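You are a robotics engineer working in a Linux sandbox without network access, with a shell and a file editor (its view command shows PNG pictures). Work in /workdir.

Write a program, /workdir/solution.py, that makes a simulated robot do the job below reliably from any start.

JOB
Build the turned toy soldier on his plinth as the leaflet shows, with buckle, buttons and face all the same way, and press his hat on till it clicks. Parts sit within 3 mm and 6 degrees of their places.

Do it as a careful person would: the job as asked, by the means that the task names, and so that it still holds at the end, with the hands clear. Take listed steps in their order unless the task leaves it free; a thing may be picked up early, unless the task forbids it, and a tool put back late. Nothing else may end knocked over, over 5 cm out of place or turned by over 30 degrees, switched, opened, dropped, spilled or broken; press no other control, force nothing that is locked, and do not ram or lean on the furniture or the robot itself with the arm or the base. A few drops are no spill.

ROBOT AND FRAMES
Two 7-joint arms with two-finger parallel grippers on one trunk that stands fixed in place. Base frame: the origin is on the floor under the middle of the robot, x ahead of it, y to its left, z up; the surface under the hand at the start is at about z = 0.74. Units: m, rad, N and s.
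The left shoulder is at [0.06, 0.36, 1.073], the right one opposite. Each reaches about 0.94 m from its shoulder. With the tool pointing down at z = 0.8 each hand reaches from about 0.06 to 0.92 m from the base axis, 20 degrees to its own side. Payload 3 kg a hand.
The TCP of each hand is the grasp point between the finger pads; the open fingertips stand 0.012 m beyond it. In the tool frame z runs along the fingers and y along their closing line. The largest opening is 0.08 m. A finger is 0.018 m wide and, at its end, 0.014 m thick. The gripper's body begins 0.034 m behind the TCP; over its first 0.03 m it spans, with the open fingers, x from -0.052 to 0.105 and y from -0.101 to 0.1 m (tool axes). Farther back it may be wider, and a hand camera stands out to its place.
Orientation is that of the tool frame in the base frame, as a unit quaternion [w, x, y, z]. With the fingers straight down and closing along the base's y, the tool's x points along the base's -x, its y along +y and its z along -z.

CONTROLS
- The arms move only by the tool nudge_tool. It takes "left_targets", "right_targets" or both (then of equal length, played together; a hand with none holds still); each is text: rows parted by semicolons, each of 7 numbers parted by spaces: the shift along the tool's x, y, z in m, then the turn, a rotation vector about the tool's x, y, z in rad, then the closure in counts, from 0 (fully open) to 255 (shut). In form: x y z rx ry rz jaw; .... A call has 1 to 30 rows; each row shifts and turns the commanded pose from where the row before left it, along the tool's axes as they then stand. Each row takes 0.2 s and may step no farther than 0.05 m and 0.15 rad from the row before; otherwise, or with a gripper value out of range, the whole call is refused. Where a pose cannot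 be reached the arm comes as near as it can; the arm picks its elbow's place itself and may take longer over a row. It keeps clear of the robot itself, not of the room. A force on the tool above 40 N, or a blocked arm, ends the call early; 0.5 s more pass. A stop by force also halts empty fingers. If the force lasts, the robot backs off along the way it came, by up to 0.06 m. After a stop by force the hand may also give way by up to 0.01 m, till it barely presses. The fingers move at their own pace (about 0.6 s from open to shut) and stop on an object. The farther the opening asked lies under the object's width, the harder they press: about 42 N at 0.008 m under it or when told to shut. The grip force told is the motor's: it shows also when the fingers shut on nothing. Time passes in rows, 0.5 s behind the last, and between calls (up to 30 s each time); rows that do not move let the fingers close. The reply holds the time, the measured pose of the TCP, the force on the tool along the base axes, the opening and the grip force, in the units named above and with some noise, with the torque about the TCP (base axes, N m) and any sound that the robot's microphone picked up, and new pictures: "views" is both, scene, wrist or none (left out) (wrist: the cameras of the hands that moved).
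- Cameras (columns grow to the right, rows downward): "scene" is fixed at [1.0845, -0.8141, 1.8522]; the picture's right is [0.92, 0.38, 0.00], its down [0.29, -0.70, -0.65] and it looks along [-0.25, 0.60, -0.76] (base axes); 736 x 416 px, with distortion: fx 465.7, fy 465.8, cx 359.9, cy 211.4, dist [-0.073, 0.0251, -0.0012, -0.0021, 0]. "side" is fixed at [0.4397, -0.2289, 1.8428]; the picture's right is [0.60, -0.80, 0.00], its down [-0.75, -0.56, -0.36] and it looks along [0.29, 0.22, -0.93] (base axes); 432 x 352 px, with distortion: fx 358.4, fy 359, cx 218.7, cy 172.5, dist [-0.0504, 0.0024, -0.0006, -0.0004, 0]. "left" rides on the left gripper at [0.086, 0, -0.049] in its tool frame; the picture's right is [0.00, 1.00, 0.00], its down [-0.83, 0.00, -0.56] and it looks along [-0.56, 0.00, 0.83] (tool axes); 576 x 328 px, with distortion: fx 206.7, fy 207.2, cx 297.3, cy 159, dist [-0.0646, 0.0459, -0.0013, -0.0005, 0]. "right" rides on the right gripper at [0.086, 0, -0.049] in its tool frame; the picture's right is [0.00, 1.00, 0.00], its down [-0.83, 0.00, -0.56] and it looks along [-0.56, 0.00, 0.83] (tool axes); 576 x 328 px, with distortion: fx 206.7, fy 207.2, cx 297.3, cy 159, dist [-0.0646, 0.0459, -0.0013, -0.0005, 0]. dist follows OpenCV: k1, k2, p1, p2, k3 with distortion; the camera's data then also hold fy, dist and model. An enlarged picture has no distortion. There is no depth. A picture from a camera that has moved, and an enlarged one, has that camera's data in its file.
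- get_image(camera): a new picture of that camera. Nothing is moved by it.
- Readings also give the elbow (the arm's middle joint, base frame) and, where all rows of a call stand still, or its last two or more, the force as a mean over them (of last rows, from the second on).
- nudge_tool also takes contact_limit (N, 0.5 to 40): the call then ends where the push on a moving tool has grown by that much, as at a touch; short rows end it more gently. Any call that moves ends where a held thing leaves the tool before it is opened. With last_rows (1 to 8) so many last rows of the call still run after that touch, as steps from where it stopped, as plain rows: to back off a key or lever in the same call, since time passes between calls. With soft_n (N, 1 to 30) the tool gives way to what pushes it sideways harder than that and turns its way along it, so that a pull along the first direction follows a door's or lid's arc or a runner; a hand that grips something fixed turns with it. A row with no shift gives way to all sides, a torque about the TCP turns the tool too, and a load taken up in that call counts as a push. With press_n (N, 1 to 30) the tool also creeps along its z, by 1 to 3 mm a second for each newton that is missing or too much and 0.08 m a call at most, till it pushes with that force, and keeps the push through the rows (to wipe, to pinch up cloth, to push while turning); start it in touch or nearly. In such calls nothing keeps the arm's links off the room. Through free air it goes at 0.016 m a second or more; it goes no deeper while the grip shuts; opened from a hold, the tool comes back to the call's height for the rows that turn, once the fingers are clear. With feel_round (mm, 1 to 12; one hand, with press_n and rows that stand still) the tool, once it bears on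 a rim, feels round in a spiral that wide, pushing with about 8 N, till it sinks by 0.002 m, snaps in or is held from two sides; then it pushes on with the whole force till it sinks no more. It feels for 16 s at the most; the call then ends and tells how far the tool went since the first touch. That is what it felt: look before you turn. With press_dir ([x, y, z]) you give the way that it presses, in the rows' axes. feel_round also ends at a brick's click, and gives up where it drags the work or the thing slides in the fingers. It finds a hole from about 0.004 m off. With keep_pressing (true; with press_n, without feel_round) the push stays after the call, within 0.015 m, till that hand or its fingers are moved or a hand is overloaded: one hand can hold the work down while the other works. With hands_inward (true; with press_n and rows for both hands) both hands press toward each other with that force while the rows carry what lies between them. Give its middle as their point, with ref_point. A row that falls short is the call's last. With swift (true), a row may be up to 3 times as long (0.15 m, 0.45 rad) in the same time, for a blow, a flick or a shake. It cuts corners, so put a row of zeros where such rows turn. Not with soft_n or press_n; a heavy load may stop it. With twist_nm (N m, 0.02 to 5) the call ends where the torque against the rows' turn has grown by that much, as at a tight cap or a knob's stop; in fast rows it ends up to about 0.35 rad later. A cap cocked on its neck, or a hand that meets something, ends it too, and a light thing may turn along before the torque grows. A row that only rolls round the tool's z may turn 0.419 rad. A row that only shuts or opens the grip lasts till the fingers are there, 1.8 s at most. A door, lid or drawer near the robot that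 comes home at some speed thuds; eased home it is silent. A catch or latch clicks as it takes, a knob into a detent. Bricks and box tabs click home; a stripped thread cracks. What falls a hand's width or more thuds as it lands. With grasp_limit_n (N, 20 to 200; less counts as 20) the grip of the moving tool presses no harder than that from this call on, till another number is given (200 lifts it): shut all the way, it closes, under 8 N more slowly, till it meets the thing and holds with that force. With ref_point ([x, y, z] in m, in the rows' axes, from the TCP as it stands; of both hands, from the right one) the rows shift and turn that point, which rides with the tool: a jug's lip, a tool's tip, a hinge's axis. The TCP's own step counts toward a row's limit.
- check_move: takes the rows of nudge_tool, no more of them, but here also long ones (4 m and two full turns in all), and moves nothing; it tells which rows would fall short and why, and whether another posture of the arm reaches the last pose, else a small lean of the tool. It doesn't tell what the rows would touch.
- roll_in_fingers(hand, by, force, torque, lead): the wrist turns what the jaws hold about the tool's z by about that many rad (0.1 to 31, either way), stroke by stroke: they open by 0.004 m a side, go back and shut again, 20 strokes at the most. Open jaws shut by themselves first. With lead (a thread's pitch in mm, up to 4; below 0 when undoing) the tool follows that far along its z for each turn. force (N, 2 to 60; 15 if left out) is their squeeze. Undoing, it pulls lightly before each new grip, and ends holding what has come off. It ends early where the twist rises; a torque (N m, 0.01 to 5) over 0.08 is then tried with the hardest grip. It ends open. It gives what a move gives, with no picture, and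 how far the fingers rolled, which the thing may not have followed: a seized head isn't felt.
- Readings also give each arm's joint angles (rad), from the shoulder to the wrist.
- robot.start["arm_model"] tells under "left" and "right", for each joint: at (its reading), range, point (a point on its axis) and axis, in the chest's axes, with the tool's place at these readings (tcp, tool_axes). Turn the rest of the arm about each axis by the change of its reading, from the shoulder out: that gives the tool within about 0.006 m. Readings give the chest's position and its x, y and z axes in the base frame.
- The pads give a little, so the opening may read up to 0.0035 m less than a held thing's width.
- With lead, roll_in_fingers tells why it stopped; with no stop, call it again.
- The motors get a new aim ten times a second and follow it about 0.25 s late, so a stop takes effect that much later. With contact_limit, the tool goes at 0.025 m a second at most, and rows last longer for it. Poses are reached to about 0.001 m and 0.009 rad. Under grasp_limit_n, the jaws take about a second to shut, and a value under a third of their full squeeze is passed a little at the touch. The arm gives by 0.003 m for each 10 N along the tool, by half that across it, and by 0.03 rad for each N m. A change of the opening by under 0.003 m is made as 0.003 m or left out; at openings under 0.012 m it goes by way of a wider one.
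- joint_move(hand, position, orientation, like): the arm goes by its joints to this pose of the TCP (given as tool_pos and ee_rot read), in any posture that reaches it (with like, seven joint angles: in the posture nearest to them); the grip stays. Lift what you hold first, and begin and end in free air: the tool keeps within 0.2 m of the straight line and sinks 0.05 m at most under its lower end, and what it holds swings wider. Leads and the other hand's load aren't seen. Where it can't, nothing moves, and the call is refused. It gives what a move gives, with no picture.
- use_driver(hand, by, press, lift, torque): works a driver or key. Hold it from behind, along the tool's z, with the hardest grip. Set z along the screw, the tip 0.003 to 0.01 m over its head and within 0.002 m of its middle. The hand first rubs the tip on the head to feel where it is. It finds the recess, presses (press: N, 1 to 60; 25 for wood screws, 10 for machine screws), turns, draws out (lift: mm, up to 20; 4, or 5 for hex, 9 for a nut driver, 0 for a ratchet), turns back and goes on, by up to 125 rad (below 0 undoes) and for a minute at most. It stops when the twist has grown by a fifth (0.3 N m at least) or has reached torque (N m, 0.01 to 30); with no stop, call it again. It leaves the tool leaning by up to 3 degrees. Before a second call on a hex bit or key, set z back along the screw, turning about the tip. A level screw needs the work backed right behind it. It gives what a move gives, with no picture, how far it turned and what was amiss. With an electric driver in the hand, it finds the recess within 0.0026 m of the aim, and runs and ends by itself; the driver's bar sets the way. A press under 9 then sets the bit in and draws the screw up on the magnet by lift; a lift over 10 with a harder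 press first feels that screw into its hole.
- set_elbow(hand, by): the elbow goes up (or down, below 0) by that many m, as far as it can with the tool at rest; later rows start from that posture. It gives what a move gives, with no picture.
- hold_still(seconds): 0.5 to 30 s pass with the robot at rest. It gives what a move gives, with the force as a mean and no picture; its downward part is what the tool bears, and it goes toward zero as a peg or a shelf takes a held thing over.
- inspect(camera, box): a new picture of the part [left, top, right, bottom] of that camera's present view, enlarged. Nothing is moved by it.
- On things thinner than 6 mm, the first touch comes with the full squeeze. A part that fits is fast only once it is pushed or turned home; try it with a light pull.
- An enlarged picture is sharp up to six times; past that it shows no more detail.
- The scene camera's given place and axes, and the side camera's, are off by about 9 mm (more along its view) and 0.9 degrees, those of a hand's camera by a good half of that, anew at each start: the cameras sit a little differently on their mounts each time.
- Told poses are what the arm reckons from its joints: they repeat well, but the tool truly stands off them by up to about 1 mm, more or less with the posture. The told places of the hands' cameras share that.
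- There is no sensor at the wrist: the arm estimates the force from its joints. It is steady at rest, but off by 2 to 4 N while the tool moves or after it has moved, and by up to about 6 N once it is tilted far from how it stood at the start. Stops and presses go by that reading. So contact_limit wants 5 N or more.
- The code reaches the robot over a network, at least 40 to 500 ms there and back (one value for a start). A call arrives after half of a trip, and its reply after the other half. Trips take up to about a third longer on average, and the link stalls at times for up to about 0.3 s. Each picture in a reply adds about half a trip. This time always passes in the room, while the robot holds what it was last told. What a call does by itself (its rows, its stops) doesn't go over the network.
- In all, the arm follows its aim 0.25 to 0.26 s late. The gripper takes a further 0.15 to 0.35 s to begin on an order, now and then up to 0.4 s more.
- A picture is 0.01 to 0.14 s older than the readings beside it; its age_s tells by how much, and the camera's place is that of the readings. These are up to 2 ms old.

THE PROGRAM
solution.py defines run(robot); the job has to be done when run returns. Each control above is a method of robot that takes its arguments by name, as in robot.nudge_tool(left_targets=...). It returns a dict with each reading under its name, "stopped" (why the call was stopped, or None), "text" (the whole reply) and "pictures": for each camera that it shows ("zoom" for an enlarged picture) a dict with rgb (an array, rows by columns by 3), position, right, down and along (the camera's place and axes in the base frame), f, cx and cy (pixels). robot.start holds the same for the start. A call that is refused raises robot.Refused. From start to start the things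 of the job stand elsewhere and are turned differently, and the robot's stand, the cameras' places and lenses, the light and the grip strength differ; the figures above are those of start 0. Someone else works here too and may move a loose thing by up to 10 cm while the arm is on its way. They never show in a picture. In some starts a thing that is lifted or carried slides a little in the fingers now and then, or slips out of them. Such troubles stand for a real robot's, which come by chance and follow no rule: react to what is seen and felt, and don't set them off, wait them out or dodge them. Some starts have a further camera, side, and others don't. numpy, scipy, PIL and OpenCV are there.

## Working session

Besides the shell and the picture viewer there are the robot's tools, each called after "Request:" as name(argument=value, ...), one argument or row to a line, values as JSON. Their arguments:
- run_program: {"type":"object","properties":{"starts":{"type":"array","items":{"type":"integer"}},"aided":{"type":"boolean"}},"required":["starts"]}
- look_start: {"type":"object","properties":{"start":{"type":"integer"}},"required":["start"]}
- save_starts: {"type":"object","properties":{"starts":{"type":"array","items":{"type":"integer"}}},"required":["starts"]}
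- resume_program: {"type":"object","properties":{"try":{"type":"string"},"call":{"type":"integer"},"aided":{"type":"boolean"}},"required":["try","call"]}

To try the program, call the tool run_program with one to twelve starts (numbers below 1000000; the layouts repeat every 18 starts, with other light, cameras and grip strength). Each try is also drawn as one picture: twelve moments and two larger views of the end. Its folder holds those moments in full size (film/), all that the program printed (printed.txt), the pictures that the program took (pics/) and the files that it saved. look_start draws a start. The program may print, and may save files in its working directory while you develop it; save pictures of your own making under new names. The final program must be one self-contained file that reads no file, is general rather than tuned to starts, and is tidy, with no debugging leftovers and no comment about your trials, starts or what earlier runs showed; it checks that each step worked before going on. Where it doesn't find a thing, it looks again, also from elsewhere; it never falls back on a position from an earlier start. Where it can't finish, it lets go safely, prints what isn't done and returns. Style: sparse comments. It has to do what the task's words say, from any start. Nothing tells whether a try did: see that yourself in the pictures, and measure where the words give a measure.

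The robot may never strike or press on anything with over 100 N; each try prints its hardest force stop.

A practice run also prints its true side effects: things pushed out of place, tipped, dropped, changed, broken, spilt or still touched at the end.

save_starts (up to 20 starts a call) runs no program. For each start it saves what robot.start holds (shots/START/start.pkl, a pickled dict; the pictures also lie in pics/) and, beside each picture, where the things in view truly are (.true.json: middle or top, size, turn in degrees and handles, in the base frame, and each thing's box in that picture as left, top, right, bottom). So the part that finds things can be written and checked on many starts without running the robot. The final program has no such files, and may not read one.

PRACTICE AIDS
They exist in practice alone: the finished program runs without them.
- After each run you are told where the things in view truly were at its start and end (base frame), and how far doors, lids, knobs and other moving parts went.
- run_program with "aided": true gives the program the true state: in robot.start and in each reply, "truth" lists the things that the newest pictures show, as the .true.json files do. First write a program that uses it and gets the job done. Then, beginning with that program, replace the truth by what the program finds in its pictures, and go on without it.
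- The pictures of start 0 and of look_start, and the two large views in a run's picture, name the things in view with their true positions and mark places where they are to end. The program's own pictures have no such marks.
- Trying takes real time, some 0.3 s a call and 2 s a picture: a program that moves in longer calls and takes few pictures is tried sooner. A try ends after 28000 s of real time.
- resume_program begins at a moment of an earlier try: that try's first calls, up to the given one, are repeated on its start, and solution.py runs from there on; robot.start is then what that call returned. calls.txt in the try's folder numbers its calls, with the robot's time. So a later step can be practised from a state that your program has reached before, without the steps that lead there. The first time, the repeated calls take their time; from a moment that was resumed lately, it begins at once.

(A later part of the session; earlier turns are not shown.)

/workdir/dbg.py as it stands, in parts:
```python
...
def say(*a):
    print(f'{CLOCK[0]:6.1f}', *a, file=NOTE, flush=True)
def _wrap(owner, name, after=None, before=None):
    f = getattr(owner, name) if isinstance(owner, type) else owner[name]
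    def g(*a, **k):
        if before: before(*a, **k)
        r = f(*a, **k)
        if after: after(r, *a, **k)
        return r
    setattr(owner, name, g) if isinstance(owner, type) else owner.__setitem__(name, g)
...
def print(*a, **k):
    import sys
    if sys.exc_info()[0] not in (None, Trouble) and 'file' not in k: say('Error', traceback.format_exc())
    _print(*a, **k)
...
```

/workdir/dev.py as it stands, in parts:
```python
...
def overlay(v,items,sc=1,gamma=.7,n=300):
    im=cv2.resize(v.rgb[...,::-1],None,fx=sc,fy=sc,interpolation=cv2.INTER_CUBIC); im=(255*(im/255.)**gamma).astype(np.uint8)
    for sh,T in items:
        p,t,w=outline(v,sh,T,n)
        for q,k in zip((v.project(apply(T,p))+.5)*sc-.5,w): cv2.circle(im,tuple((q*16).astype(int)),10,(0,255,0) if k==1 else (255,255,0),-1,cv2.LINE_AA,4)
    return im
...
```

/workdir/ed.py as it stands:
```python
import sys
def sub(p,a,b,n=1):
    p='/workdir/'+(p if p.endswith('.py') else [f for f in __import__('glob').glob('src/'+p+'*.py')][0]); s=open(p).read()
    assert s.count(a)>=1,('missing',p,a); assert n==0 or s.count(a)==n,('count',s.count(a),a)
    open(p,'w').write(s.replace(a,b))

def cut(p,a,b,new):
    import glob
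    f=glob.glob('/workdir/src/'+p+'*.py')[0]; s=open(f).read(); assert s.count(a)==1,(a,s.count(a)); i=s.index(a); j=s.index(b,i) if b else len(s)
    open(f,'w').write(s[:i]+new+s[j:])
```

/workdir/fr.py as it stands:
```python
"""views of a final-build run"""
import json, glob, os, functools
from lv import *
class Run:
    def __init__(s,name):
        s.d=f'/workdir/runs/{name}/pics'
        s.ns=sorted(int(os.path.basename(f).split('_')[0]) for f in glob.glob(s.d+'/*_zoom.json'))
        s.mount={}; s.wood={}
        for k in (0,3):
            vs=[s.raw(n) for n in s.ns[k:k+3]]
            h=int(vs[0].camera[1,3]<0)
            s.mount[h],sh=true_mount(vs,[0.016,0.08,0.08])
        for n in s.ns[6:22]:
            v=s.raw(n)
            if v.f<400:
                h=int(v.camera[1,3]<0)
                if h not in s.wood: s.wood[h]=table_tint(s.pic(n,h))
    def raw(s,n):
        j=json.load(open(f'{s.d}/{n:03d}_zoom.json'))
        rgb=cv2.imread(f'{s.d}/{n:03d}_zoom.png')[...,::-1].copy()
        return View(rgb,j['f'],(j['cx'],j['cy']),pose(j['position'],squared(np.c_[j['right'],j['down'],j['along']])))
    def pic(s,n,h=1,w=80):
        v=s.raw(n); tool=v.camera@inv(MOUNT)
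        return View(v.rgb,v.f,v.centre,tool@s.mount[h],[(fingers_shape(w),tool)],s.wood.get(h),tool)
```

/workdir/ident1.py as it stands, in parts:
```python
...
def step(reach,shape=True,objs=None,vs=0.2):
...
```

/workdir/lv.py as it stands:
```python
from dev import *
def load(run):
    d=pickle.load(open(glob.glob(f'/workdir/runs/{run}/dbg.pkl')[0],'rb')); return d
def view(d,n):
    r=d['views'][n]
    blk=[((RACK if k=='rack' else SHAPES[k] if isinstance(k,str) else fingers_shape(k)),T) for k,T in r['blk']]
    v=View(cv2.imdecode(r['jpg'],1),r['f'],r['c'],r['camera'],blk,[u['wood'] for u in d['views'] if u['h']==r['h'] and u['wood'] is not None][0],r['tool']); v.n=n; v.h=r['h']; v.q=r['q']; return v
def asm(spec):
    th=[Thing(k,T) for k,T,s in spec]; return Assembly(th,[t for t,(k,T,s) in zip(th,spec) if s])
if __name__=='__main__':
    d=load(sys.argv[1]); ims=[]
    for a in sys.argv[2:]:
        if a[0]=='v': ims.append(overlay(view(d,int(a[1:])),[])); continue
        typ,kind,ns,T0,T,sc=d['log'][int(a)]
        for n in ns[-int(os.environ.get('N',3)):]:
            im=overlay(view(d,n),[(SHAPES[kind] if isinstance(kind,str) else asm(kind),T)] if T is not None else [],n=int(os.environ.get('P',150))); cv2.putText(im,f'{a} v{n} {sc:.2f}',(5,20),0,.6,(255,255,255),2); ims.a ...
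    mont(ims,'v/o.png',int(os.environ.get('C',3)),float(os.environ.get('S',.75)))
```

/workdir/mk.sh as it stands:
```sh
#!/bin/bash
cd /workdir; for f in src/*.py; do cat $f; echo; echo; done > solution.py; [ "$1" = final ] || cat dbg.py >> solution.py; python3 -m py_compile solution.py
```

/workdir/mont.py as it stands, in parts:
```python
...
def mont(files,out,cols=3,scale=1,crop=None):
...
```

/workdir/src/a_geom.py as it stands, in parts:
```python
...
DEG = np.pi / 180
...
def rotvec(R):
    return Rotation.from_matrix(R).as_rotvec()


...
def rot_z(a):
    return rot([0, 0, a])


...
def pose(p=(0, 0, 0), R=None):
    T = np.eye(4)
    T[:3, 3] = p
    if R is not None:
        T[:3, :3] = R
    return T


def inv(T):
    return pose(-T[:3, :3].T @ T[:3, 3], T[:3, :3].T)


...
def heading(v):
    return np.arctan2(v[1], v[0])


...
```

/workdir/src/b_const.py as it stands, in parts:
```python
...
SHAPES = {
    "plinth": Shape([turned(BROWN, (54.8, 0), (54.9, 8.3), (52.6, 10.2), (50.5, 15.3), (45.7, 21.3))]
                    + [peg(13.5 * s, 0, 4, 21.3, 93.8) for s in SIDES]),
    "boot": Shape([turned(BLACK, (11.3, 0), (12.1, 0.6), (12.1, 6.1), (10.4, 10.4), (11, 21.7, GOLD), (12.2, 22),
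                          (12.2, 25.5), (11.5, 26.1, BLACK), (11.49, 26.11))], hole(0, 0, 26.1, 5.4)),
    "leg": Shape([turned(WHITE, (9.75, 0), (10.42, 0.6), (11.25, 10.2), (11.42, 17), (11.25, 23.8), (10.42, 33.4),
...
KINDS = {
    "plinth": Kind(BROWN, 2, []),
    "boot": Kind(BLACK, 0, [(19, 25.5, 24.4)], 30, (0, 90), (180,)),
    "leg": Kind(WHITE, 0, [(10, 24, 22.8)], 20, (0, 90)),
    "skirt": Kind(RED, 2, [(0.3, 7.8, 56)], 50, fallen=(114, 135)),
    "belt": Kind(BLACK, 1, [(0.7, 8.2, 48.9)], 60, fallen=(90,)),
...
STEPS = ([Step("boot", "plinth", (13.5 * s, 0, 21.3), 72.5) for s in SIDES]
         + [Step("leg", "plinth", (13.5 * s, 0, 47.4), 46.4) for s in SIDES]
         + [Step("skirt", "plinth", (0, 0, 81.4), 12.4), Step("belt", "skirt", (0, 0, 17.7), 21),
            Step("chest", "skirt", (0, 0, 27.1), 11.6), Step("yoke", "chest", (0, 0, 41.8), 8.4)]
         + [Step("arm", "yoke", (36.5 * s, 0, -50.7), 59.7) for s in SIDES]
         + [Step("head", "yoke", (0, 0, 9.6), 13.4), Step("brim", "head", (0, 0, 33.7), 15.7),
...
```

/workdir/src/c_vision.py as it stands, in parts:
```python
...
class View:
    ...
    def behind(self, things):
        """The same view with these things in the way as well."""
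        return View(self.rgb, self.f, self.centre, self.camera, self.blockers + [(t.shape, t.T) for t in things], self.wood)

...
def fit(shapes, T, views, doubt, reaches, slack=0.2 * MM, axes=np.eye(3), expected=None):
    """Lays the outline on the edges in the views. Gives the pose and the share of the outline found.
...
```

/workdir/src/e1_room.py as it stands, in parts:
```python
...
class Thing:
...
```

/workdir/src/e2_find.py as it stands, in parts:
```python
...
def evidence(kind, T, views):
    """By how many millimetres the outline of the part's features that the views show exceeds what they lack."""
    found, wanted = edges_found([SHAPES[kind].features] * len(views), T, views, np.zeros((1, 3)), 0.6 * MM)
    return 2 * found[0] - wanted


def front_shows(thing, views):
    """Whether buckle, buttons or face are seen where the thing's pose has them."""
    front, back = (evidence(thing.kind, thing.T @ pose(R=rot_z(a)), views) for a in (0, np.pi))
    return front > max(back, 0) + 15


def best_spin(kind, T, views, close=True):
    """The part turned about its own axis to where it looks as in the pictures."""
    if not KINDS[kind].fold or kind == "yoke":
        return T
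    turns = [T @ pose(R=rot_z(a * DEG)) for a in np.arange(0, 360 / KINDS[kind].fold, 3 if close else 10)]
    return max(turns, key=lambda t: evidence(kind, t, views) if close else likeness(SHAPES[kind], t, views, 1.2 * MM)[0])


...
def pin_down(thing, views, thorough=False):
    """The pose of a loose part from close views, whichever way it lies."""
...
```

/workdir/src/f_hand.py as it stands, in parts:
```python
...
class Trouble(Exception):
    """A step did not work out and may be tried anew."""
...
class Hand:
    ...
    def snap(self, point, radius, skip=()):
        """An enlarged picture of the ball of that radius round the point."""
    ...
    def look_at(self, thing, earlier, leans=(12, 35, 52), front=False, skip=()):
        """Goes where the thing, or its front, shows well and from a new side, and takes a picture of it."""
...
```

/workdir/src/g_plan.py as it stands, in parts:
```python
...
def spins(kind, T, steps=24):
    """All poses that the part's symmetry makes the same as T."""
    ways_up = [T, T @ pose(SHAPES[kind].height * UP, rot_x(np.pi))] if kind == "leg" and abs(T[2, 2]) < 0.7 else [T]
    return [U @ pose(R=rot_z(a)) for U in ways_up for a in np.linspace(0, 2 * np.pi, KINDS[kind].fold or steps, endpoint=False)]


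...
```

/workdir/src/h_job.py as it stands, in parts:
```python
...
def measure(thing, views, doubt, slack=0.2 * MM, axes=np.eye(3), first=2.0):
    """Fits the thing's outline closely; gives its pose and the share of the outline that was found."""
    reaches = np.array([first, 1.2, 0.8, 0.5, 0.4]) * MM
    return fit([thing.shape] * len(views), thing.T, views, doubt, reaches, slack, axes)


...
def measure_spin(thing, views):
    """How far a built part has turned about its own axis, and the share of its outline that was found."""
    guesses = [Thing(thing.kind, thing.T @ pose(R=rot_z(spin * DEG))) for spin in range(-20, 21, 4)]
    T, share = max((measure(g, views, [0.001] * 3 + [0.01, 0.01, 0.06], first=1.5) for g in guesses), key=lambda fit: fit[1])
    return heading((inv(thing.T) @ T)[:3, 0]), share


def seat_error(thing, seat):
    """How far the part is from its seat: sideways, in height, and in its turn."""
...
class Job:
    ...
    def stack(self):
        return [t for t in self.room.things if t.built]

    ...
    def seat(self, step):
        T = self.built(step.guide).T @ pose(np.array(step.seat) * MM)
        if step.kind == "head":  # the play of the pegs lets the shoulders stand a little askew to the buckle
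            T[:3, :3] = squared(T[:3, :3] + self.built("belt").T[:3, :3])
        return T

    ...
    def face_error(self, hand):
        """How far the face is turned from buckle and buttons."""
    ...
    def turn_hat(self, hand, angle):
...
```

```bash
cd /workdir && sed -n '1,176p' src/g_plan.py
```

```text
# ---------------------------------------------------------------- choosing a grip

@dataclass
class Grips:
    """Tool poses in the part's frame, by turn and by place on the pads, and how poor a hold each is."""
    poses: np.ndarray
    cost: np.ndarray
    width: float
    opening: float


@lru_cache(None)
def side_grips(kind, band=0, rough=False):
    """A rough grip may press on buckle, buttons or nose; it will do to shift a part, but not to build it in."""
    low, high, width = KINDS[kind].bands[band]
    fold = KINDS[kind].fold
    sides = [a for a in range(0, 360 // fold, 15) if fold == 2 or rough or abs(a % 180 - 90) <= 30] if fold else [0]
    steepest = 150 if rough or not fold else 70
    middles = np.array([(x, 0, z) for x in (-5, -2.5, 0, 2.5, 5) for z in np.arange(3, 11.1)])
    line = np.linspace(low - high, high - low, 21)[:, None] / 2
    poses, costs = [], []
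    for side, pitch in itertools.product(sides, range(-steepest, steepest + 1, 10)):
        R = rot_z(side * DEG) @ rot_y(pitch * DEG) @ DOWN
        p = middles[:, None] + line * R[2]
        on_pad = (abs(p[..., 0]) < 7.5) & (p[..., 2] > -5) & (p[..., 2] < np.minimum(11.6, 17 - abs(p[..., 0])))
        held = on_pad.mean(1) * (high - low)
        poses.append([pose(((low + high) / 2 * UP - R @ m) * MM, R) for m in middles])
        cost = 1.2 * (1 - held / (high - low)) + 0.03 * np.hypot(middles[:, 0], middles[:, 2] - 3)
        cost += fold == 1 and abs(side % 180 - 90) > 30
        if not rough:
            _, down, along = apply(inv(poses[-1][0] @ MOUNT), -0.03 * UP)
            cost += 0.15 * (pitch * DEG) ** 2 + 4 * max(np.arctan2(-down, along) - 0.45, 0)
            cost += 2 * max(0.7 - angle_between(R @ MOUNT[:3, 3], UP), 0) * (not KINDS[kind].steady)
        cost[(held < min(4.0, 0.9 * (high - low))) | (middles[:, 0] != 0) & (pitch == 0)] = np.inf
        costs.append(cost)
    return Grips(np.array(poses), np.array(costs), width * MM, (width + (10 if fold == 1 else 7)) * MM)


def end_grips(kind):
    """Grips that close along the part's axis; the yoke is taken by its plate, beside the peg."""
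    length, beside = (0.009, 0.024) if kind == "yoke" else (SHAPES[kind].height, 0.0)
    depths = {"arm": (5, 7, 8, 9, 10), "yoke": (-2, 0, 2, 4, 6)}.get(kind, (3, 6, 9, 11, 13))
    middles = np.array([(x, 0, z) for x in (-7, -6, -5, -4, -2, 0, 2, 4, 5, 6, 7) for z in depths]) * MM
    turns = [rot_z(a * DEG) @ rot_x(s * np.pi / 2) for s in SIDES for a in (range(0, 360, 20) if beside else [0])]
    poses = [[pose((beside, 0, length / 2) - R @ m, R) for m in middles] for R in turns]
    cost = 150 * np.maximum(abs(middles[:, 0]) + 0.003, middles[:, 2])
    return Grips(np.array(poses), np.tile(cost, (len(turns), 1)), length, min(length + 0.008, WIDEST))


def spins(kind, T, steps=24):
    """All poses that the part's symmetry makes the same as T."""
    ways_up = [T, T @ pose(SHAPES[kind].height * UP, rot_x(np.pi))] if kind == "leg" and abs(T[2, 2]) < 0.7 else [T]
    return [U @ pose(R=rot_z(a)) for U in ways_up for a in np.linspace(0, 2 * np.pi, KINDS[kind].fold or steps, endpoint=False)]


def turned_about(T, pivot, R):
    return pose(pivot, R) @ pose(-pivot) @ T


def backed(T, by):
    return T @ pose((0, 0, -by))


class Site:
    """The cost of each grip on a thing in any of several poses, worked out closely only on demand."""

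    def __init__(self, hand, thing, grips, poses, cost, opening, rise, taking):
        self.hand, self.thing, self.opening, self.rise, self.taking = hand, thing, opening, rise, taking
        self.tools = poses[:, None] @ grips[:, :, None]
        self.dip = 1.1 * CLEARANCE * taking  # to take a flat part deeply, the fingertips may graze what it lies on
        self.cost = cost + np.zeros(self.tools.shape[:3])
        lowest = (self.tools[..., 2, :3] @ finger_points(opening, dense=False).T).min(-1) + self.tools[..., 2, 3]
        self.cost[(self.tools[..., 2, 2] > 0.2) | (lowest + self.dip < TABLE + CLEARANCE)] = np.inf
        turn, which = np.nonzero(np.isfinite(self.cost).any(1))
        tools = self.tools[turn, np.where(np.isfinite(self.cost), lowest, 0)[turn, :, which].argmax(1), which]
        clear = hand.room.gap(spread(tools, PALM_POINTS[False]), [thing], far=0.001).min(1) > -0.002
        tools[:, :3, 3] += 0.005 * unit(hand.chain.shoulder - tools[:, :3, 3])
        self.q, reach = np.zeros((*self.cost.shape[::2], 7)), np.full(len(tools), np.inf)
        if clear.any():
            self.q[turn[clear], which[clear]], reach[clear] = hand.postures(tools[clear], 5, travel=0.03)
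        for failed in hand.room.mishaps:
            reach += 1.5 * (np.linalg.norm((tools - failed) * (1, 1, 1, 10), axis=(1, 2)) < 0.45)
        self.cost[turn, :, which] += reach[:, None]
        self.tight, self.stage = np.zeros(self.cost.shape), np.zeros(self.cost.shape, int)

    def total(self):
        return self.cost + self.tight + 0.05 * (2 - self.stage)

    def narrow(self):
        """Drops the turns that are no good; tells which are left."""
        kept = np.isfinite(self.cost + self.tight).any((1, 2))
        self.tools, self.cost, self.q, self.tight, self.stage = (
            a[kept] for a in (self.tools, self.cost, self.q, self.tight, self.stage))
        return kept

    def best(self):
        """The index of the cheapest grip and pose that are clear, if there is one."""
        while np.isfinite(self.total().min()):
            index = np.unravel_index(self.total().argmin(), self.cost.shape)
            if self.stage[index] == 2:
                return index
            self.refine(index)
        return None

    def refine(self, index):
        """First the hand in all grips of that turn at once, then this grip with its ways in and out."""
        if self.stage[index] == 0:
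            index = (index[0], np.flatnonzero(np.isfinite(self.cost[index[0], :, index[2]])), index[2])
            gap = self.gaps(self.tools[index])
            gap *= self.hand.chain.solve(self.tools[index], np.tile(self.q[index[::2]], (len(gap), 1)), 12)[1]
        else:
            tool = self.tools[index]
            raised = np.array([shifted(tool, s * self.rise * UP) for s in (0.15, 0.4, 0.7, 1)])
            gap = min(self.gaps(np.array([backed(tool, d) for d in (0, 0.008, 0.018, 0.032, 0.05)])).min(),
                      self.gaps(raised, carrying=True).min())
            gap *= self.hand.chain.solve(np.array([backed(tool, 0.05), raised[-1]]), np.tile(self.q[index[::2]], (2, 1)))[1].all()
        self.tight[index] = np.where(gap > CLEARANCE, 0.5 * (1 - gap / 0.008) ** 2, np.inf)
        self.stage[index] += 1

    def gaps(self, tools, carrying=False):
        room, thing = self.hand.room, self.thing
        fingers, own = spread(tools, finger_points(self.opening)), self.taking and not carrying
        gap = room.gap(fingers + self.dip * UP, [thing], far=0.008).min(1)
        gap = np.minimum(gap, room.palm_gap(tools, [] if own else [thing]) - 0.002)
        return np.where(thing.shape.distance(apply(inv(thing.T), fingers)).min(1) > CLEARANCE, gap, 0) if own else gap


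@dataclass
class Plan:
    hand: Hand
    cost: float
    grips: Grips
    opening: float
    take: np.ndarray  # the tool in the frame of the thing as it lies
    grip: np.ndarray  # the tool in the frame of the thing once it is held
    end: np.ndarray
    postures: list
    rough: bool


def plan_move(hand, thing, grips, endings, rise, held=None, opening=None):
    """The best grip that takes the thing and leaves it in one of the end poses for that grip's turn, or None.

    The closing fingers may first turn the thing into the pose that it is held in."""
    starts, opening = spins(thing.kind, thing.T if held is None else held, 72 if opening else 24), opening or grips.opening
    take = Site(hand, thing, grips.poses, np.array([starts]), grips.cost[..., None], opening, 0.03, True)
    if take.best() is None:
        return None
    poses = grips.poses[take.narrow()]
    ends, extra = endings(poses[:, 0, :3, :3])
    possible = np.where(np.isfinite(take.total()).any(2), 0, np.inf)
    sites = [take, Site(hand, thing, poses, ends, possible[..., None] + extra[:, None], grips.opening, rise, False)]
    for _ in range(3000):
        costs = [site.total() for site in sites]
        total = costs[0].min(2) + costs[1].min(2)
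        if np.isinf(total.min()):
            break
        g = np.unravel_index(total.argmin(), total.shape)
        picks = [(*g, cost[g].argmin()) for cost in costs]
        stages = [site.stage[index] for site, index in zip(sites, picks)]
        if min(stages) == 2:
            return Plan(hand, total[g], grips, opening, inv(thing.T) @ take.tools[picks[0]], poses[g], ends[picks[1][::2]],
                        [site.q[index[::2]] for site, index in zip(sites, picks)], held is not None)
        sites[np.argmin(stages)].refine(picks[np.argmin(stages)])
    return None


def plan_onward(hand, endings, rise):
    """The best end pose for the load as it now sits in the fingers, or None."""
    grip = inv(hand.load.T)
    ends, extra = endings(grip[None, :3, :3])
    site = Site(hand, Thing(hand.load.kind, hand.tcp @ hand.load.T), grip[None, None], ends, extra, hand.opening, rise, False)
    index = site.best()
    return index and Plan(hand, site.total()[index], None, hand.opening, None, grip, ends[index[::2]],
                          [None, site.q[index[::2]]], False)
```

```bash
cd /workdir && cat > /tmp/e.py <<'E'
from ed import sub
sub('h_job','''    """How far a built part has turned about its own axis, and the share of its outline that was found."""
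    guesses = [Thing(thing.kind, thing.T @ pose(R=rot_z(spin * DEG))) for spin in range(-20, 21, 4)]
    T, share = max((measure(g, views, [0.001] * 3 + [0.01, 0.01, 0.06], first=1.5) for g in guesses), key=lambda fit: fit[1])
    return heading((inv(thing.T) @ T)[:3, 0]), share
''','''    """How far a part with a front has turned about its own axis, and whether the views show that front."""
    guess = Thing(thing.kind, best_spin(thing.kind, thing.T, views))
    guess.T = measure(guess, views, [0.001] * 3 + [0.01, 0.01, 0.06], first=1.5)[0]
    return heading((inv(thing.T) @ guess.T)[:3, 0]), front_shows(guess, views)
''')
sub('h_job','''        for front in (False, False, True)[:3 if KINDS[thing.kind].fold == 1 else 2]:
''','''        for front in (False, False, True, False, True)[:5 if KINDS[thing.kind].fold == 1 else 2]:
''')
sub('h_job','''            wides += [hand.snap(thing.middle, 0.08, racks) for _ in racks]
''','''            wides += [hand.snap(thing.middle, 0.08, racks) for _ in racks]
            if front and front_shows(thing, views):
                break
''')
sub('h_job','''            aside, high, turn = seat_error(thing, self.seat(step))
            pressed = step.kind != "hat" or self.clicked or self.presses > 2
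            if located and pressed and share > 0.4 and aside < 0.0025 and abs(high) < 0.0018 and turn < 4 * DEG:
''','''            if KINDS[step.kind].fold == 1:
                spin, shown = measure_spin(thing, seen)
                thing.T = thing.T @ pose(R=rot_z(spin if shown else np.pi))
            aside, high, turn = seat_error(thing, self.seat(step))
            pressed = step.kind != "hat" or self.clicked or self.presses > 2
            straight = turn < (20 if step.kind == "head" else 4) * DEG  # the face is set right once the hat is on
            if located and pressed and straight and share > 0.4 and aside < 0.0025 and abs(high) < 0.0018:
''')
sub('h_job','''        face = hand.look_at(head, [], (58, 70), True, self.stack())
''','''        head.T = self.seat(STEPS[-4])
        face = hand.look_at(head, [], (58, 70), True, self.stack())
''')
sub('h_job','''            spin, share = measure_spin(part, [view.behind(t for t in self.stack() if t is not part)])
            if share < 0.4:
                raise Trouble(f"the {part.kind} does not show well")
''','''            spin, shown = measure_spin(part, [view.behind(t for t in self.stack() if t is not part)])
            if not shown:
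                raise Trouble(f"the {part.kind} does not show its front")
''')
sub('h_job','''        while self.looks < 4 and not self.facing:
            self.looks += 1
            error = self.face_error(hand)
            self.facing = abs(error) < (2 + 0.5 * self.looks) * DEG
            if not self.facing:
                self.turn_hat(hand, -error)
''','''        while self.looks < 6 and not self.facing:
            self.looks += 1
            error = self.face_error(hand)
            self.facing = abs(error) < min(2 + 0.5 * self.looks, 4) * DEG
            if not self.facing:
                self.turn_hat(hand, np.clip(-error, -30 * DEG, 30 * DEG))
''')
E
python3 - < /tmp/e.py && cat > t_spin4.py <<'E'
from fr import *
out=[]
runs=sorted(os.path.basename(os.path.dirname(p)) for p in glob.glob('runs/0[34]*/dbg.pkl'))[int(sys.argv[1])::2]
for run in runs:
    d=load(run); L=d['log']; ctx=None; stack=None; best={}
    for line in open(f'runs/{run}/log.txt'):
        w=line.split()
        if len(w)<2: continue
        if w[1] in('check_seat','face_error','study','grasp','build_in','regain'): ctx=w[1]; key=w[0]
        if w[1]=='pin' and ctx=='study':
            typ,kind,ns,T0,T,sc=L[int(w[2])]
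            if kind in('belt','chest','head','skirt') and len(ns)==2+(kind!='skirt') and T is not None and sc>.4:
                vs=[view(d,n) for n in ns]; t=time.time(); f=pin_down(Thing(kind,T0),vs)
                out.append((run,int(w[2]),ctx,kind,sc,f.score,min(np.linalg.norm(rotvec((inv(X)@f.T)[:3,:3])) for X in spins(kind,T))/DEG,kind=='skirt' or front_shows(f,vs),time.time()-t))
        if w[1] in('measure','spin') and ctx in('check_seat','face_error'):
            typ,kind,ns,T0,T,sc=L[int(w[2])]
            if not isinstance(kind,str): stack=[Thing(k,T@X) for k,X,s in kind]
            elif kind in('belt','chest','head') and sc>.4:
                vs=[view(d,n).behind([t for t in stack if t.kind!=kind]) for n in ns]; t=time.time()
                spin,shown=measure_spin(Thing(kind,T),vs)
                out.append((run,int(w[2]),ctx,kind,sc,sc,abs(spin)/DEG,shown,time.time()-t))
pickle.dump(out,open(f'sp4{sys.argv[1]}.pkl','wb'))
E
cat > t_spin42.py <<'E'
import pickle,numpy as np
np.set_printoptions(precision=2,suppress=True)
D=pickle.load(open('sp40.pkl','rb'))+pickle.load(open('sp41.pkl','rb'))
for ctx in('study','check_seat','face_error'):
    for kind in('skirt','belt','chest','head'):
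        R=[r for r in D if r[2]==ctx and r[3]==kind]
        if not R: continue
        print(ctx,kind,len(R),'turn diff',np.percentile([r[6] for r in R],[50,90,100]),'score diff',np.percentile([r[5]-r[4] for r in R],[0,50,100]),'shown',sum(r[7] for r in R),'time',np.percentile([r[8] for r in R],[50,100]))
        for r in R:
            if r[6]>1.5 or not r[7] or r[5]<r[4]-.05: print('     ',r[0],r[1],f'{r[4]:.2f} {r[5]:.2f} turn {r[6]:.1f}',r[7])
E
(OMP_NUM_THREADS=1 python3 t_spin4.py 0 &  OMP_NUM_THREADS=1 python3 t_spin4.py 1; wait); python3 t_spin42.py
```

```text
Still running in the background as job /tmp/bash_jobs.1000/076703a2b57f (pid 14806).
```

```bash
cat /tmp/bash_jobs.1000/076703a2b57f/stdout /tmp/bash_jobs.1000/076703a2b57f/stderr
```

```text
study skirt 52 turn diff [0. 0. 0.] score diff [0. 0. 0.] shown 52 time [ 3.44 17.45]
study belt 50 turn diff [0.   0.   0.01] score diff [0. 0. 0.] shown 50 time [5.75 9.41]
study chest 46 turn diff [0.   0.   0.04] score diff [-0.  0.  0.] shown 46 time [13.15 19.92]
study head 46 turn diff [ 0.   0.  59.3] score diff [-0.01  0.    0.  ] shown 46 time [ 6.36 54.77]
      033_start119 145 0.56 0.55 turn 59.3 True
check_seat belt 44 turn diff [0.   0.02 0.06] score diff [0. 0. 0.] shown 44 time [0.62 1.79]
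check_seat chest 43 turn diff [0.03 0.08 0.23] score diff [0. 0. 0.] shown 43 time [1.18 1.66]
check_seat head 44 turn diff [ 0.03  0.21 16.01] score diff [0. 0. 0.] shown 44 time [0.49 1.41]
      031_start91 168 0.68 0.68 turn 16.0 True
      033_start117 160 0.71 0.71 turn 6.1 True
      032_start108 173 0.71 0.71 turn 3.2 True
face_error belt 51 turn diff [0.04 0.09 0.15] score diff [0. 0. 0.] shown 51 time [1.05 2.08]
face_error chest 51 turn diff [0.08 0.32 0.86] score diff [0. 0. 0.] shown 51 time [1.2  1.69]
face_error head 51 turn diff [0.04 0.15 0.28] score diff [0. 0. 0.] shown 51 time [0.51 0.97]
```

```bash
cd /workdir && grep -n -A48 "pin 145" runs/033_start119/log.txt | grep -v -E "glide|route|homed|open" | cut -c1-170; cat > t_119.py <<'E'
from fr import *
d=load('033_start119'); typ,kind,ns,T0,T,sc=d['log'][145]
vs=[view(d,n) for n in ns]
print([(a,round(evidence('head',T@pose(R=rot_z(a*DEG)),vs))) for a in range(-90,91,6)])
B=best_spin('head',T,vs)
mont([overlay(v,[(SHAPES['head'].features,B)],gamma=.7,n=100) for v in vs],'v/o.png',3,.9)
E
python3 t_119.py
```

```text
448:1017.7   pin 145 head [163, 164, 165] 0.56 [ 564.5 -375.   758.4] tilt 89.9 yaw -90.0
449-1017.7 PLAN right head None
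450-1017.7 shift head
452-1017.7 grasp head
454-1041.6   measure 146 head [166] 0.73 d [-0.1 -0.2 -0.7] r [-0.  -0.6  0. ]
455-1041.6   measure 147 head [166] 0.73 d [ 0.  0. -0.] r [-0. -0.  0.]
460-1049.7   measure 148 head [166, 167] 0.75 d [-0.2  0.  -0.1] r [-0.1  0.   0. ]
461-1049.7   measure 149 head [167] 0.76 d [-0.2  0.  -0.1] r [ 0.   0.2 -0. ]
463-1055.1 set_down
467-1063.8 let_go
469-1068.0 do_step head
470-1068.0 study head
472-1075.1   pin 150 head [168] 0.53 [ 676.3 -298.8  774.7] tilt 0.2 yaw 12.9
473-1085.1   pin 151 head [168, 169] 0.59 [ 677.  -298.4  774.5] tilt 0.1 yaw 39.5
474-1094.4   pin 152 head [168, 169, 170] 0.58 [ 676.9 -298.5  774.6] tilt 0.0 yaw 39.1
476-1094.4 grasp head
478-1106.2   measure 153 head [171] 0.73 d [ 0.3 -0.1  1.1] r [0.2 0.3 0.1]
479-1106.2   measure 154 head [171] 0.73 d [ 0. -0.  0.] r [0. 0. 0.]
484-1114.7   measure 155 head [171, 172] 0.68 d [-0.  -0.1 -0.1] r [0.  0.  0.1]
485-1114.7   measure 156 head [172] 0.63 d [ 0.1 -0.1 -0.1] r [-0.  -0.1  0. ]
487-1120.0 build_in head
488-1121.2   held 157 head [173] 0.62 d [ 0.3  0.  -0.1] r [-0.   0.6 -0. ]
490-1128.2 locate_guide head
491-1134.3   measure 158 soldier [174, 175] 0.61 d [0.8 1.4 0.3] r [-0.  -0.   0.4]
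492-1134.3   measure 159 soldier [174, 175] 0.88 d [-0.1 -0.2  0.2] r [-0.  -0.  -0.1]
493-1139.3   held 160 head [176] 0.68 d [-0.1 -0.1  0.1] r [-0.  -0.1  0.2]
494-1139.3 start_on head
[(-90, -19), (-84, -13), (-78, -5), (-72, 6), (-66, 15), (-60, 19), (-54, 7), (-48, 11), (-42, 3), (-36, 0), (-30, 0), (-24, 0), (-18, 0), (-12, 0), (-6, 0), (0, 0), (6, 0), (12, 10), (18, 5), (24, 1), (30, 8), (36, -3), (42, -20), (48, -22), (54, -32), (60, -45), (66, -58), (72, -69), (78, -69), (84, -58), (90, -69)]
```

View /workdir/v/o.png

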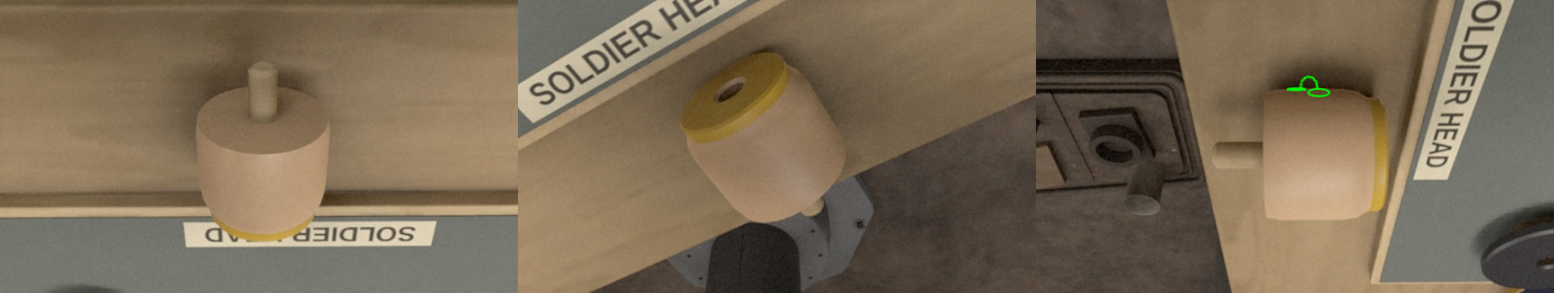

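```bash
cd /workdir && sed -i 's/return front > max(back, 0) + 15/return front > max(back, 0) + 20/' src/e2_find.py && cat >> dbg.py <<'E'
_wrap(globals(), 'front_shows', lambda r, th, v: say(f'  front {th.kind} {len(v)} {r}', [round(evidence(th.kind, th.T @ pose(R=rot_z(a)), v)) for a in (0, np.pi)]))
E
./mk.sh && cat >> solution.py <<'E'
_FOOLED = set()
def _fool(r, job, hand, th):
    if th.kind in ('belt', 'chest', 'head') and th.kind not in _FOOLED:
        _FOOLED.add(th.kind); say('FOOL', th.kind)
        th.T = th.T @ pose(R=rot_z(np.pi if th.kind != 'head' else 2.4))
_wrap(Job, 'study', _fool)
E
python3 -c "import solution" && rm -f log.txt; cat sm.sh
```

```text
#!/bin/bash
# summary of runs
for d in runs/$1_start*; do echo "== $d $(tail -1 $d/printed.txt)"; grep "TEXT\|REFUSED\|ASTRAY\|STOP\|TROUBLE\|ONWARD\|Error\|PLAN.*\(None\|True\|cost [2-9]\)" $d/log.txt | sed 's/stopped in row//; s/(left hand)//; s/(right hand)//; s/: the force on the tool changed.*/ touch/; s/toolz.*//' | cut -c1-100 | tr -s ' ' | tr '\n' '|'; echo; done
```

Request:
run_program(
  starts=[163,148,152,159],
)

```text
start 163: the program ran to its end; ended at 1469 s after 957 calls; force stops 0; side effects: none; picture: runs/051_start163/film.png
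truly, at the start (base frame, m): dowelled plinth middle [0.744, -0.025, 0.787], turned -84.0 degrees; boot middle [0.582, 0.156, 0.762], turned -99.0 degrees; trouser leg middle [0.736, 0.334, 0.766], turned 140.0 degrees; boot middle [0.644, 0.244, 0.762], turned -95.0 degrees; trouser leg middle [0.671, 0.41, 0.751], turned 178.0 degrees; coat skirt middle [0.72, 0.191, 0.768], turned -83.0 degrees; belt middle [0.83, 0.404, 0.744], turned -110.0 degrees; buttoned chest middle [0.91, 0.269, 0.765], turned -32.0 degrees; shoulder yoke middle [0.743, 0.262, 0.76], turned 5.0 degrees; arm middle [0.92, -0.285, 0.748], turned -138.0 degrees; arm middle [0.942, -0.425, 0.748], turned -169.0 degrees; painted head middle [0.647, -0.251, 0.774], turned -57.0 degrees; hat brim middle [0.665, -0.393, 0.759], turned -90.0 degrees; plume middle [0.818, -0.466, 0.759], turned 93.0 degrees; tall hat middle [0.761, -0.429, 0.766], turned -41.0 degrees; soldier body board middle [0.721, 0.261, 0.744], turned -95.0 degrees
truly, at the end (base frame, m): dowelled plinth middle [0.742, -0.025, 0.787], turned -84.0 degrees; boot middle [0.744, -0.038, 0.775], turned -176.0 degrees; trouser leg middle [0.743, -0.038, 0.805], turned 108.0 degrees; boot middle [0.741, -0.011, 0.775], turned -6.0 degrees; trouser leg middle [0.741, -0.011, 0.805], turned -166.0 degrees; coat skirt middle [0.743, -0.025, 0.841], turned -85.0 degrees; belt middle [0.743, -0.025, 0.844], turned -85.0 degrees; buttoned chest middle [0.742, -0.025, 0.874], turned -85.0 degrees; shoulder yoke middle [0.743, -0.025, 0.902], turned 95.0 degrees; arm middle [0.739, 0.011, 0.876], turned 36.0 degrees; arm middle [0.746, -0.062, 0.876], turned -55.0 degrees; painted head middle [0.743, -0.025, 0.925], turned -85.0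 degrees; hat brim middle [0.743, -0.026, 0.936], turned -18.0 degrees; plume middle [0.743, -0.025, 0.98], turned 159.0 degrees; tall hat middle [0.743, -0.025, 0.956], turned -36.0 degrees
done 14 clock 1469 real 2414 cpu 261 views 219

start 148: the program ran to its end; ended at 1487 s after 1028 calls; force stops 0; side effects: none; picture: runs/051_start148/film.png
truly, at the start (base frame, m): dowelled plinth middle [0.728, 0.097, 0.787], turned 162.0 degrees; boot middle [0.698, 0.25, 0.762], turned 119.0 degrees; trouser leg middle [0.617, 0.377, 0.766], turned -5.0 degrees; boot middle [0.651, 0.527, 0.753], turned 110.0 degrees; trouser leg middle [0.622, 0.497, 0.751], turned -177.0 degrees; coat skirt middle [0.584, 0.246, 0.765], turned 151.0 degrees; belt middle [0.736, 0.402, 0.753], turned -4.0 degrees; buttoned chest middle [0.827, 0.229, 0.774], turned -37.0 degrees; shoulder yoke middle [0.818, 0.503, 0.757], turned 116.0 degrees; arm middle [0.874, -0.159, 0.757], turned 171.0 degrees; arm middle [0.854, -0.061, 0.754], turned 156.0 degrees; painted head middle [0.61, -0.366, 0.765], turned 139.0 degrees; hat brim middle [0.665, -0.293, 0.759], turned -90.0 degrees; plume middle [0.723, -0.387, 0.747], turned 117.0 degrees; tall hat middle [0.828, -0.33, 0.766], turned -81.0 degrees; soldier body board middle [0.734, 0.342, 0.744], turned -90.0 degrees
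truly, at the end (base frame, m): dowelled plinth middle [0.729, 0.097, 0.787], turned 162.0 degrees; boot middle [0.742, 0.093, 0.775], turned 133.0 degrees; trouser leg middle [0.742, 0.093, 0.805], turned -8.0 degrees; boot middle [0.716, 0.101, 0.775], turned -68.0 degrees; trouser leg middle [0.716, 0.101, 0.805], turned 158.0 degrees; coat skirt middle [0.729, 0.097, 0.841], turned 162.0 degrees; belt middle [0.729, 0.097, 0.844], turned -18.0 degrees; buttoned chest middle [0.729, 0.097, 0.874], turned -18.0 degrees; shoulder yoke middle [0.729, 0.097, 0.902], turned -16.0 degrees; arm middle [0.694, 0.107, 0.876], turned 147.0 degrees; arm middle [0.764, 0.088, 0.876], turned 119.0 degrees; painted head middle [0.729, 0.098, 0.925], turned -16.0 degrees; hat brim middle [0.729, 0.098, 0.936], turned -68.0 degrees; plume middle [0.729, 0.098, 0.98], turned 69.0 degrees; tall hat middle [0.729, 0.098, 0.956], turned -93.0 degrees
Looking again: the head has slid in the fingers
done 14 clock 1487 real 2448 cpu 297 views 246

start 152: the program ran to its end; ended at 1455 s after 1000 calls; force stops 0; side effects: none; picture: runs/051_start152/film.png
truly, at the start (base frame, m): dowelled plinth middle [0.646, 0.037, 0.787], turned 161.0 degrees; boot middle [0.567, 0.331, 0.753], turned 170.0 degrees; trouser leg middle [0.627, 0.475, 0.757], turned 178.0 degrees; boot middle [0.78, 0.455, 0.751], turned -178.0 degrees; trouser leg middle [0.747, 0.453, 0.751], turned -2.0 degrees; coat skirt middle [0.758, 0.189, 0.768], turned 19.0 degrees; belt middle [0.646, 0.313, 0.753], turned 140.0 degrees; buttoned chest middle [0.857, 0.16, 0.772], turned 67.0 degrees; shoulder yoke middle [0.865, 0.413, 0.76], turned -177.0 degrees; arm middle [0.882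, -0.217, 0.754], turned 105.0 degrees; arm middle [0.887, -0.35, 0.756], turned -57.0 degrees; painted head middle [0.675, -0.189, 0.774], turned -170.0 degrees; hat brim middle [0.684, -0.38, 0.759], turned -78.0 degrees; plume middle [0.73, -0.268, 0.768], turned -149.0 degrees; tall hat middle [0.654, -0.312, 0.766], turned 7.0 degrees; soldier body board middle [0.761, 0.301, 0.744], turned -93.0 degrees
truly, at the end (base frame, m): dowelled plinth middle [0.647, 0.037, 0.787], turned 160.0 degrees; boot middle [0.659, 0.032, 0.775], turned -132.0 degrees; trouser leg middle [0.634, 0.042, 0.805], turned 135.0 degrees; boot middle [0.634, 0.042, 0.775], turned 94.0 degrees; trouser leg middle [0.66, 0.033, 0.805], turned 19.0 degrees; coat skirt middle [0.647, 0.037, 0.841], turned -20.0 degrees; belt middle [0.647, 0.037, 0.844], turned -20.0 degrees; buttoned chest middle [0.647, 0.037, 0.874], turned -19.0 degrees; shoulder yoke middle [0.648, 0.037, 0.902], turned 160.0 degrees; arm middle [0.614, 0.049, 0.876], turned -152.0 degrees; arm middle [0.682, 0.024, 0.876], turned -125.0 degrees; painted head middle [0.648, 0.036, 0.925], turned -20.0 degrees; hat brim middle [0.648, 0.036, 0.936], turned -38.0 degrees; plume middle [0.649, 0.036, 0.98], turned -125.0 degrees; tall hat middle [0.648, 0.036, 0.956], turned 21.0 degrees
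done 14 clock 1455 real 2404 cpu 271 views 237

start 159: the program ran to its end; ended at 1494 s after 1015 calls; force stops 0; side effects: none; picture: runs/051_start159/film.png
truly, at the start (base frame, m): dowelled plinth middle [0.719, 0.031, 0.787], turned 142.0 degrees; boot middle [0.712, 0.263, 0.762], turned 133.0 degrees; trouser leg middle [0.662, 0.447, 0.751], turned -173.0 degrees; boot middle [0.645, 0.281, 0.762], turned -61.0 degrees; trouser leg middle [0.792, 0.285, 0.766], turned -143.0 degrees; coat skirt middle [0.753, 0.183, 0.768], turned 74.0 degrees; belt middle [0.74, 0.378, 0.753], turned 94.0 degrees; buttoned chest middle [0.838, 0.184, 0.774], turned 98.0 degrees; shoulder yoke middle [0.616, 0.422, 0.76], turned 87.0 degrees; arm middle [0.885, -0.352, 0.758], turned 173.0 degrees; arm middle [0.8, -0.172, 0.758], turned 97.0 degrees; painted head middle [0.567, -0.116, 0.765], turned 45.0 degrees; hat brim middle [0.681, -0.362, 0.759], turned -92.0 degrees; plume middle [0.808, -0.362, 0.768], turned 107.0 degrees; tall hat middle [0.754, -0.395, 0.766], turned -175.0 degrees; soldier body board middle [0.747, 0.294, 0.744], turned -89.0 degrees
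truly, at the end (base frame, m): dowelled plinth middle [0.718, 0.031, 0.787], turned 142.0 degrees; boot middle [0.728, 0.023, 0.775], turned -130.0 degrees; trouser leg middle [0.707, 0.04, 0.805], turned 0.0 degrees; boot middle [0.708, 0.039, 0.775], turned 52.0 degrees; trouser leg middle [0.729, 0.023, 0.805], turned 151.0 degrees; coat skirt middle [0.718, 0.032, 0.841], turned -40.0 degrees; belt middle [0.718, 0.031, 0.844], turned -40.0 degrees; buttoned chest middle [0.718, 0.032, 0.874], turned -40.0 degrees; shoulder yoke middle [0.717, 0.032, 0.902], turned 140.0 degrees; arm middle [0.689, 0.056, 0.876], turned 130.0 degrees; arm middle [0.745, 0.008, 0.876], turned -176.0 degrees; painted head middle [0.717, 0.033, 0.925], turned -42.0 degrees; hat brim middle [0.717, 0.033, 0.936], turned -44.0 degrees; plume middle [0.717, 0.033, 0.98], turned 128.0 degrees; tall hat middle [0.717, 0.033, 0.956], turned -168.0 degrees
Looking again: the arm has moved
done 14 clock 1494 real 2529 cpu 291 views 253
```

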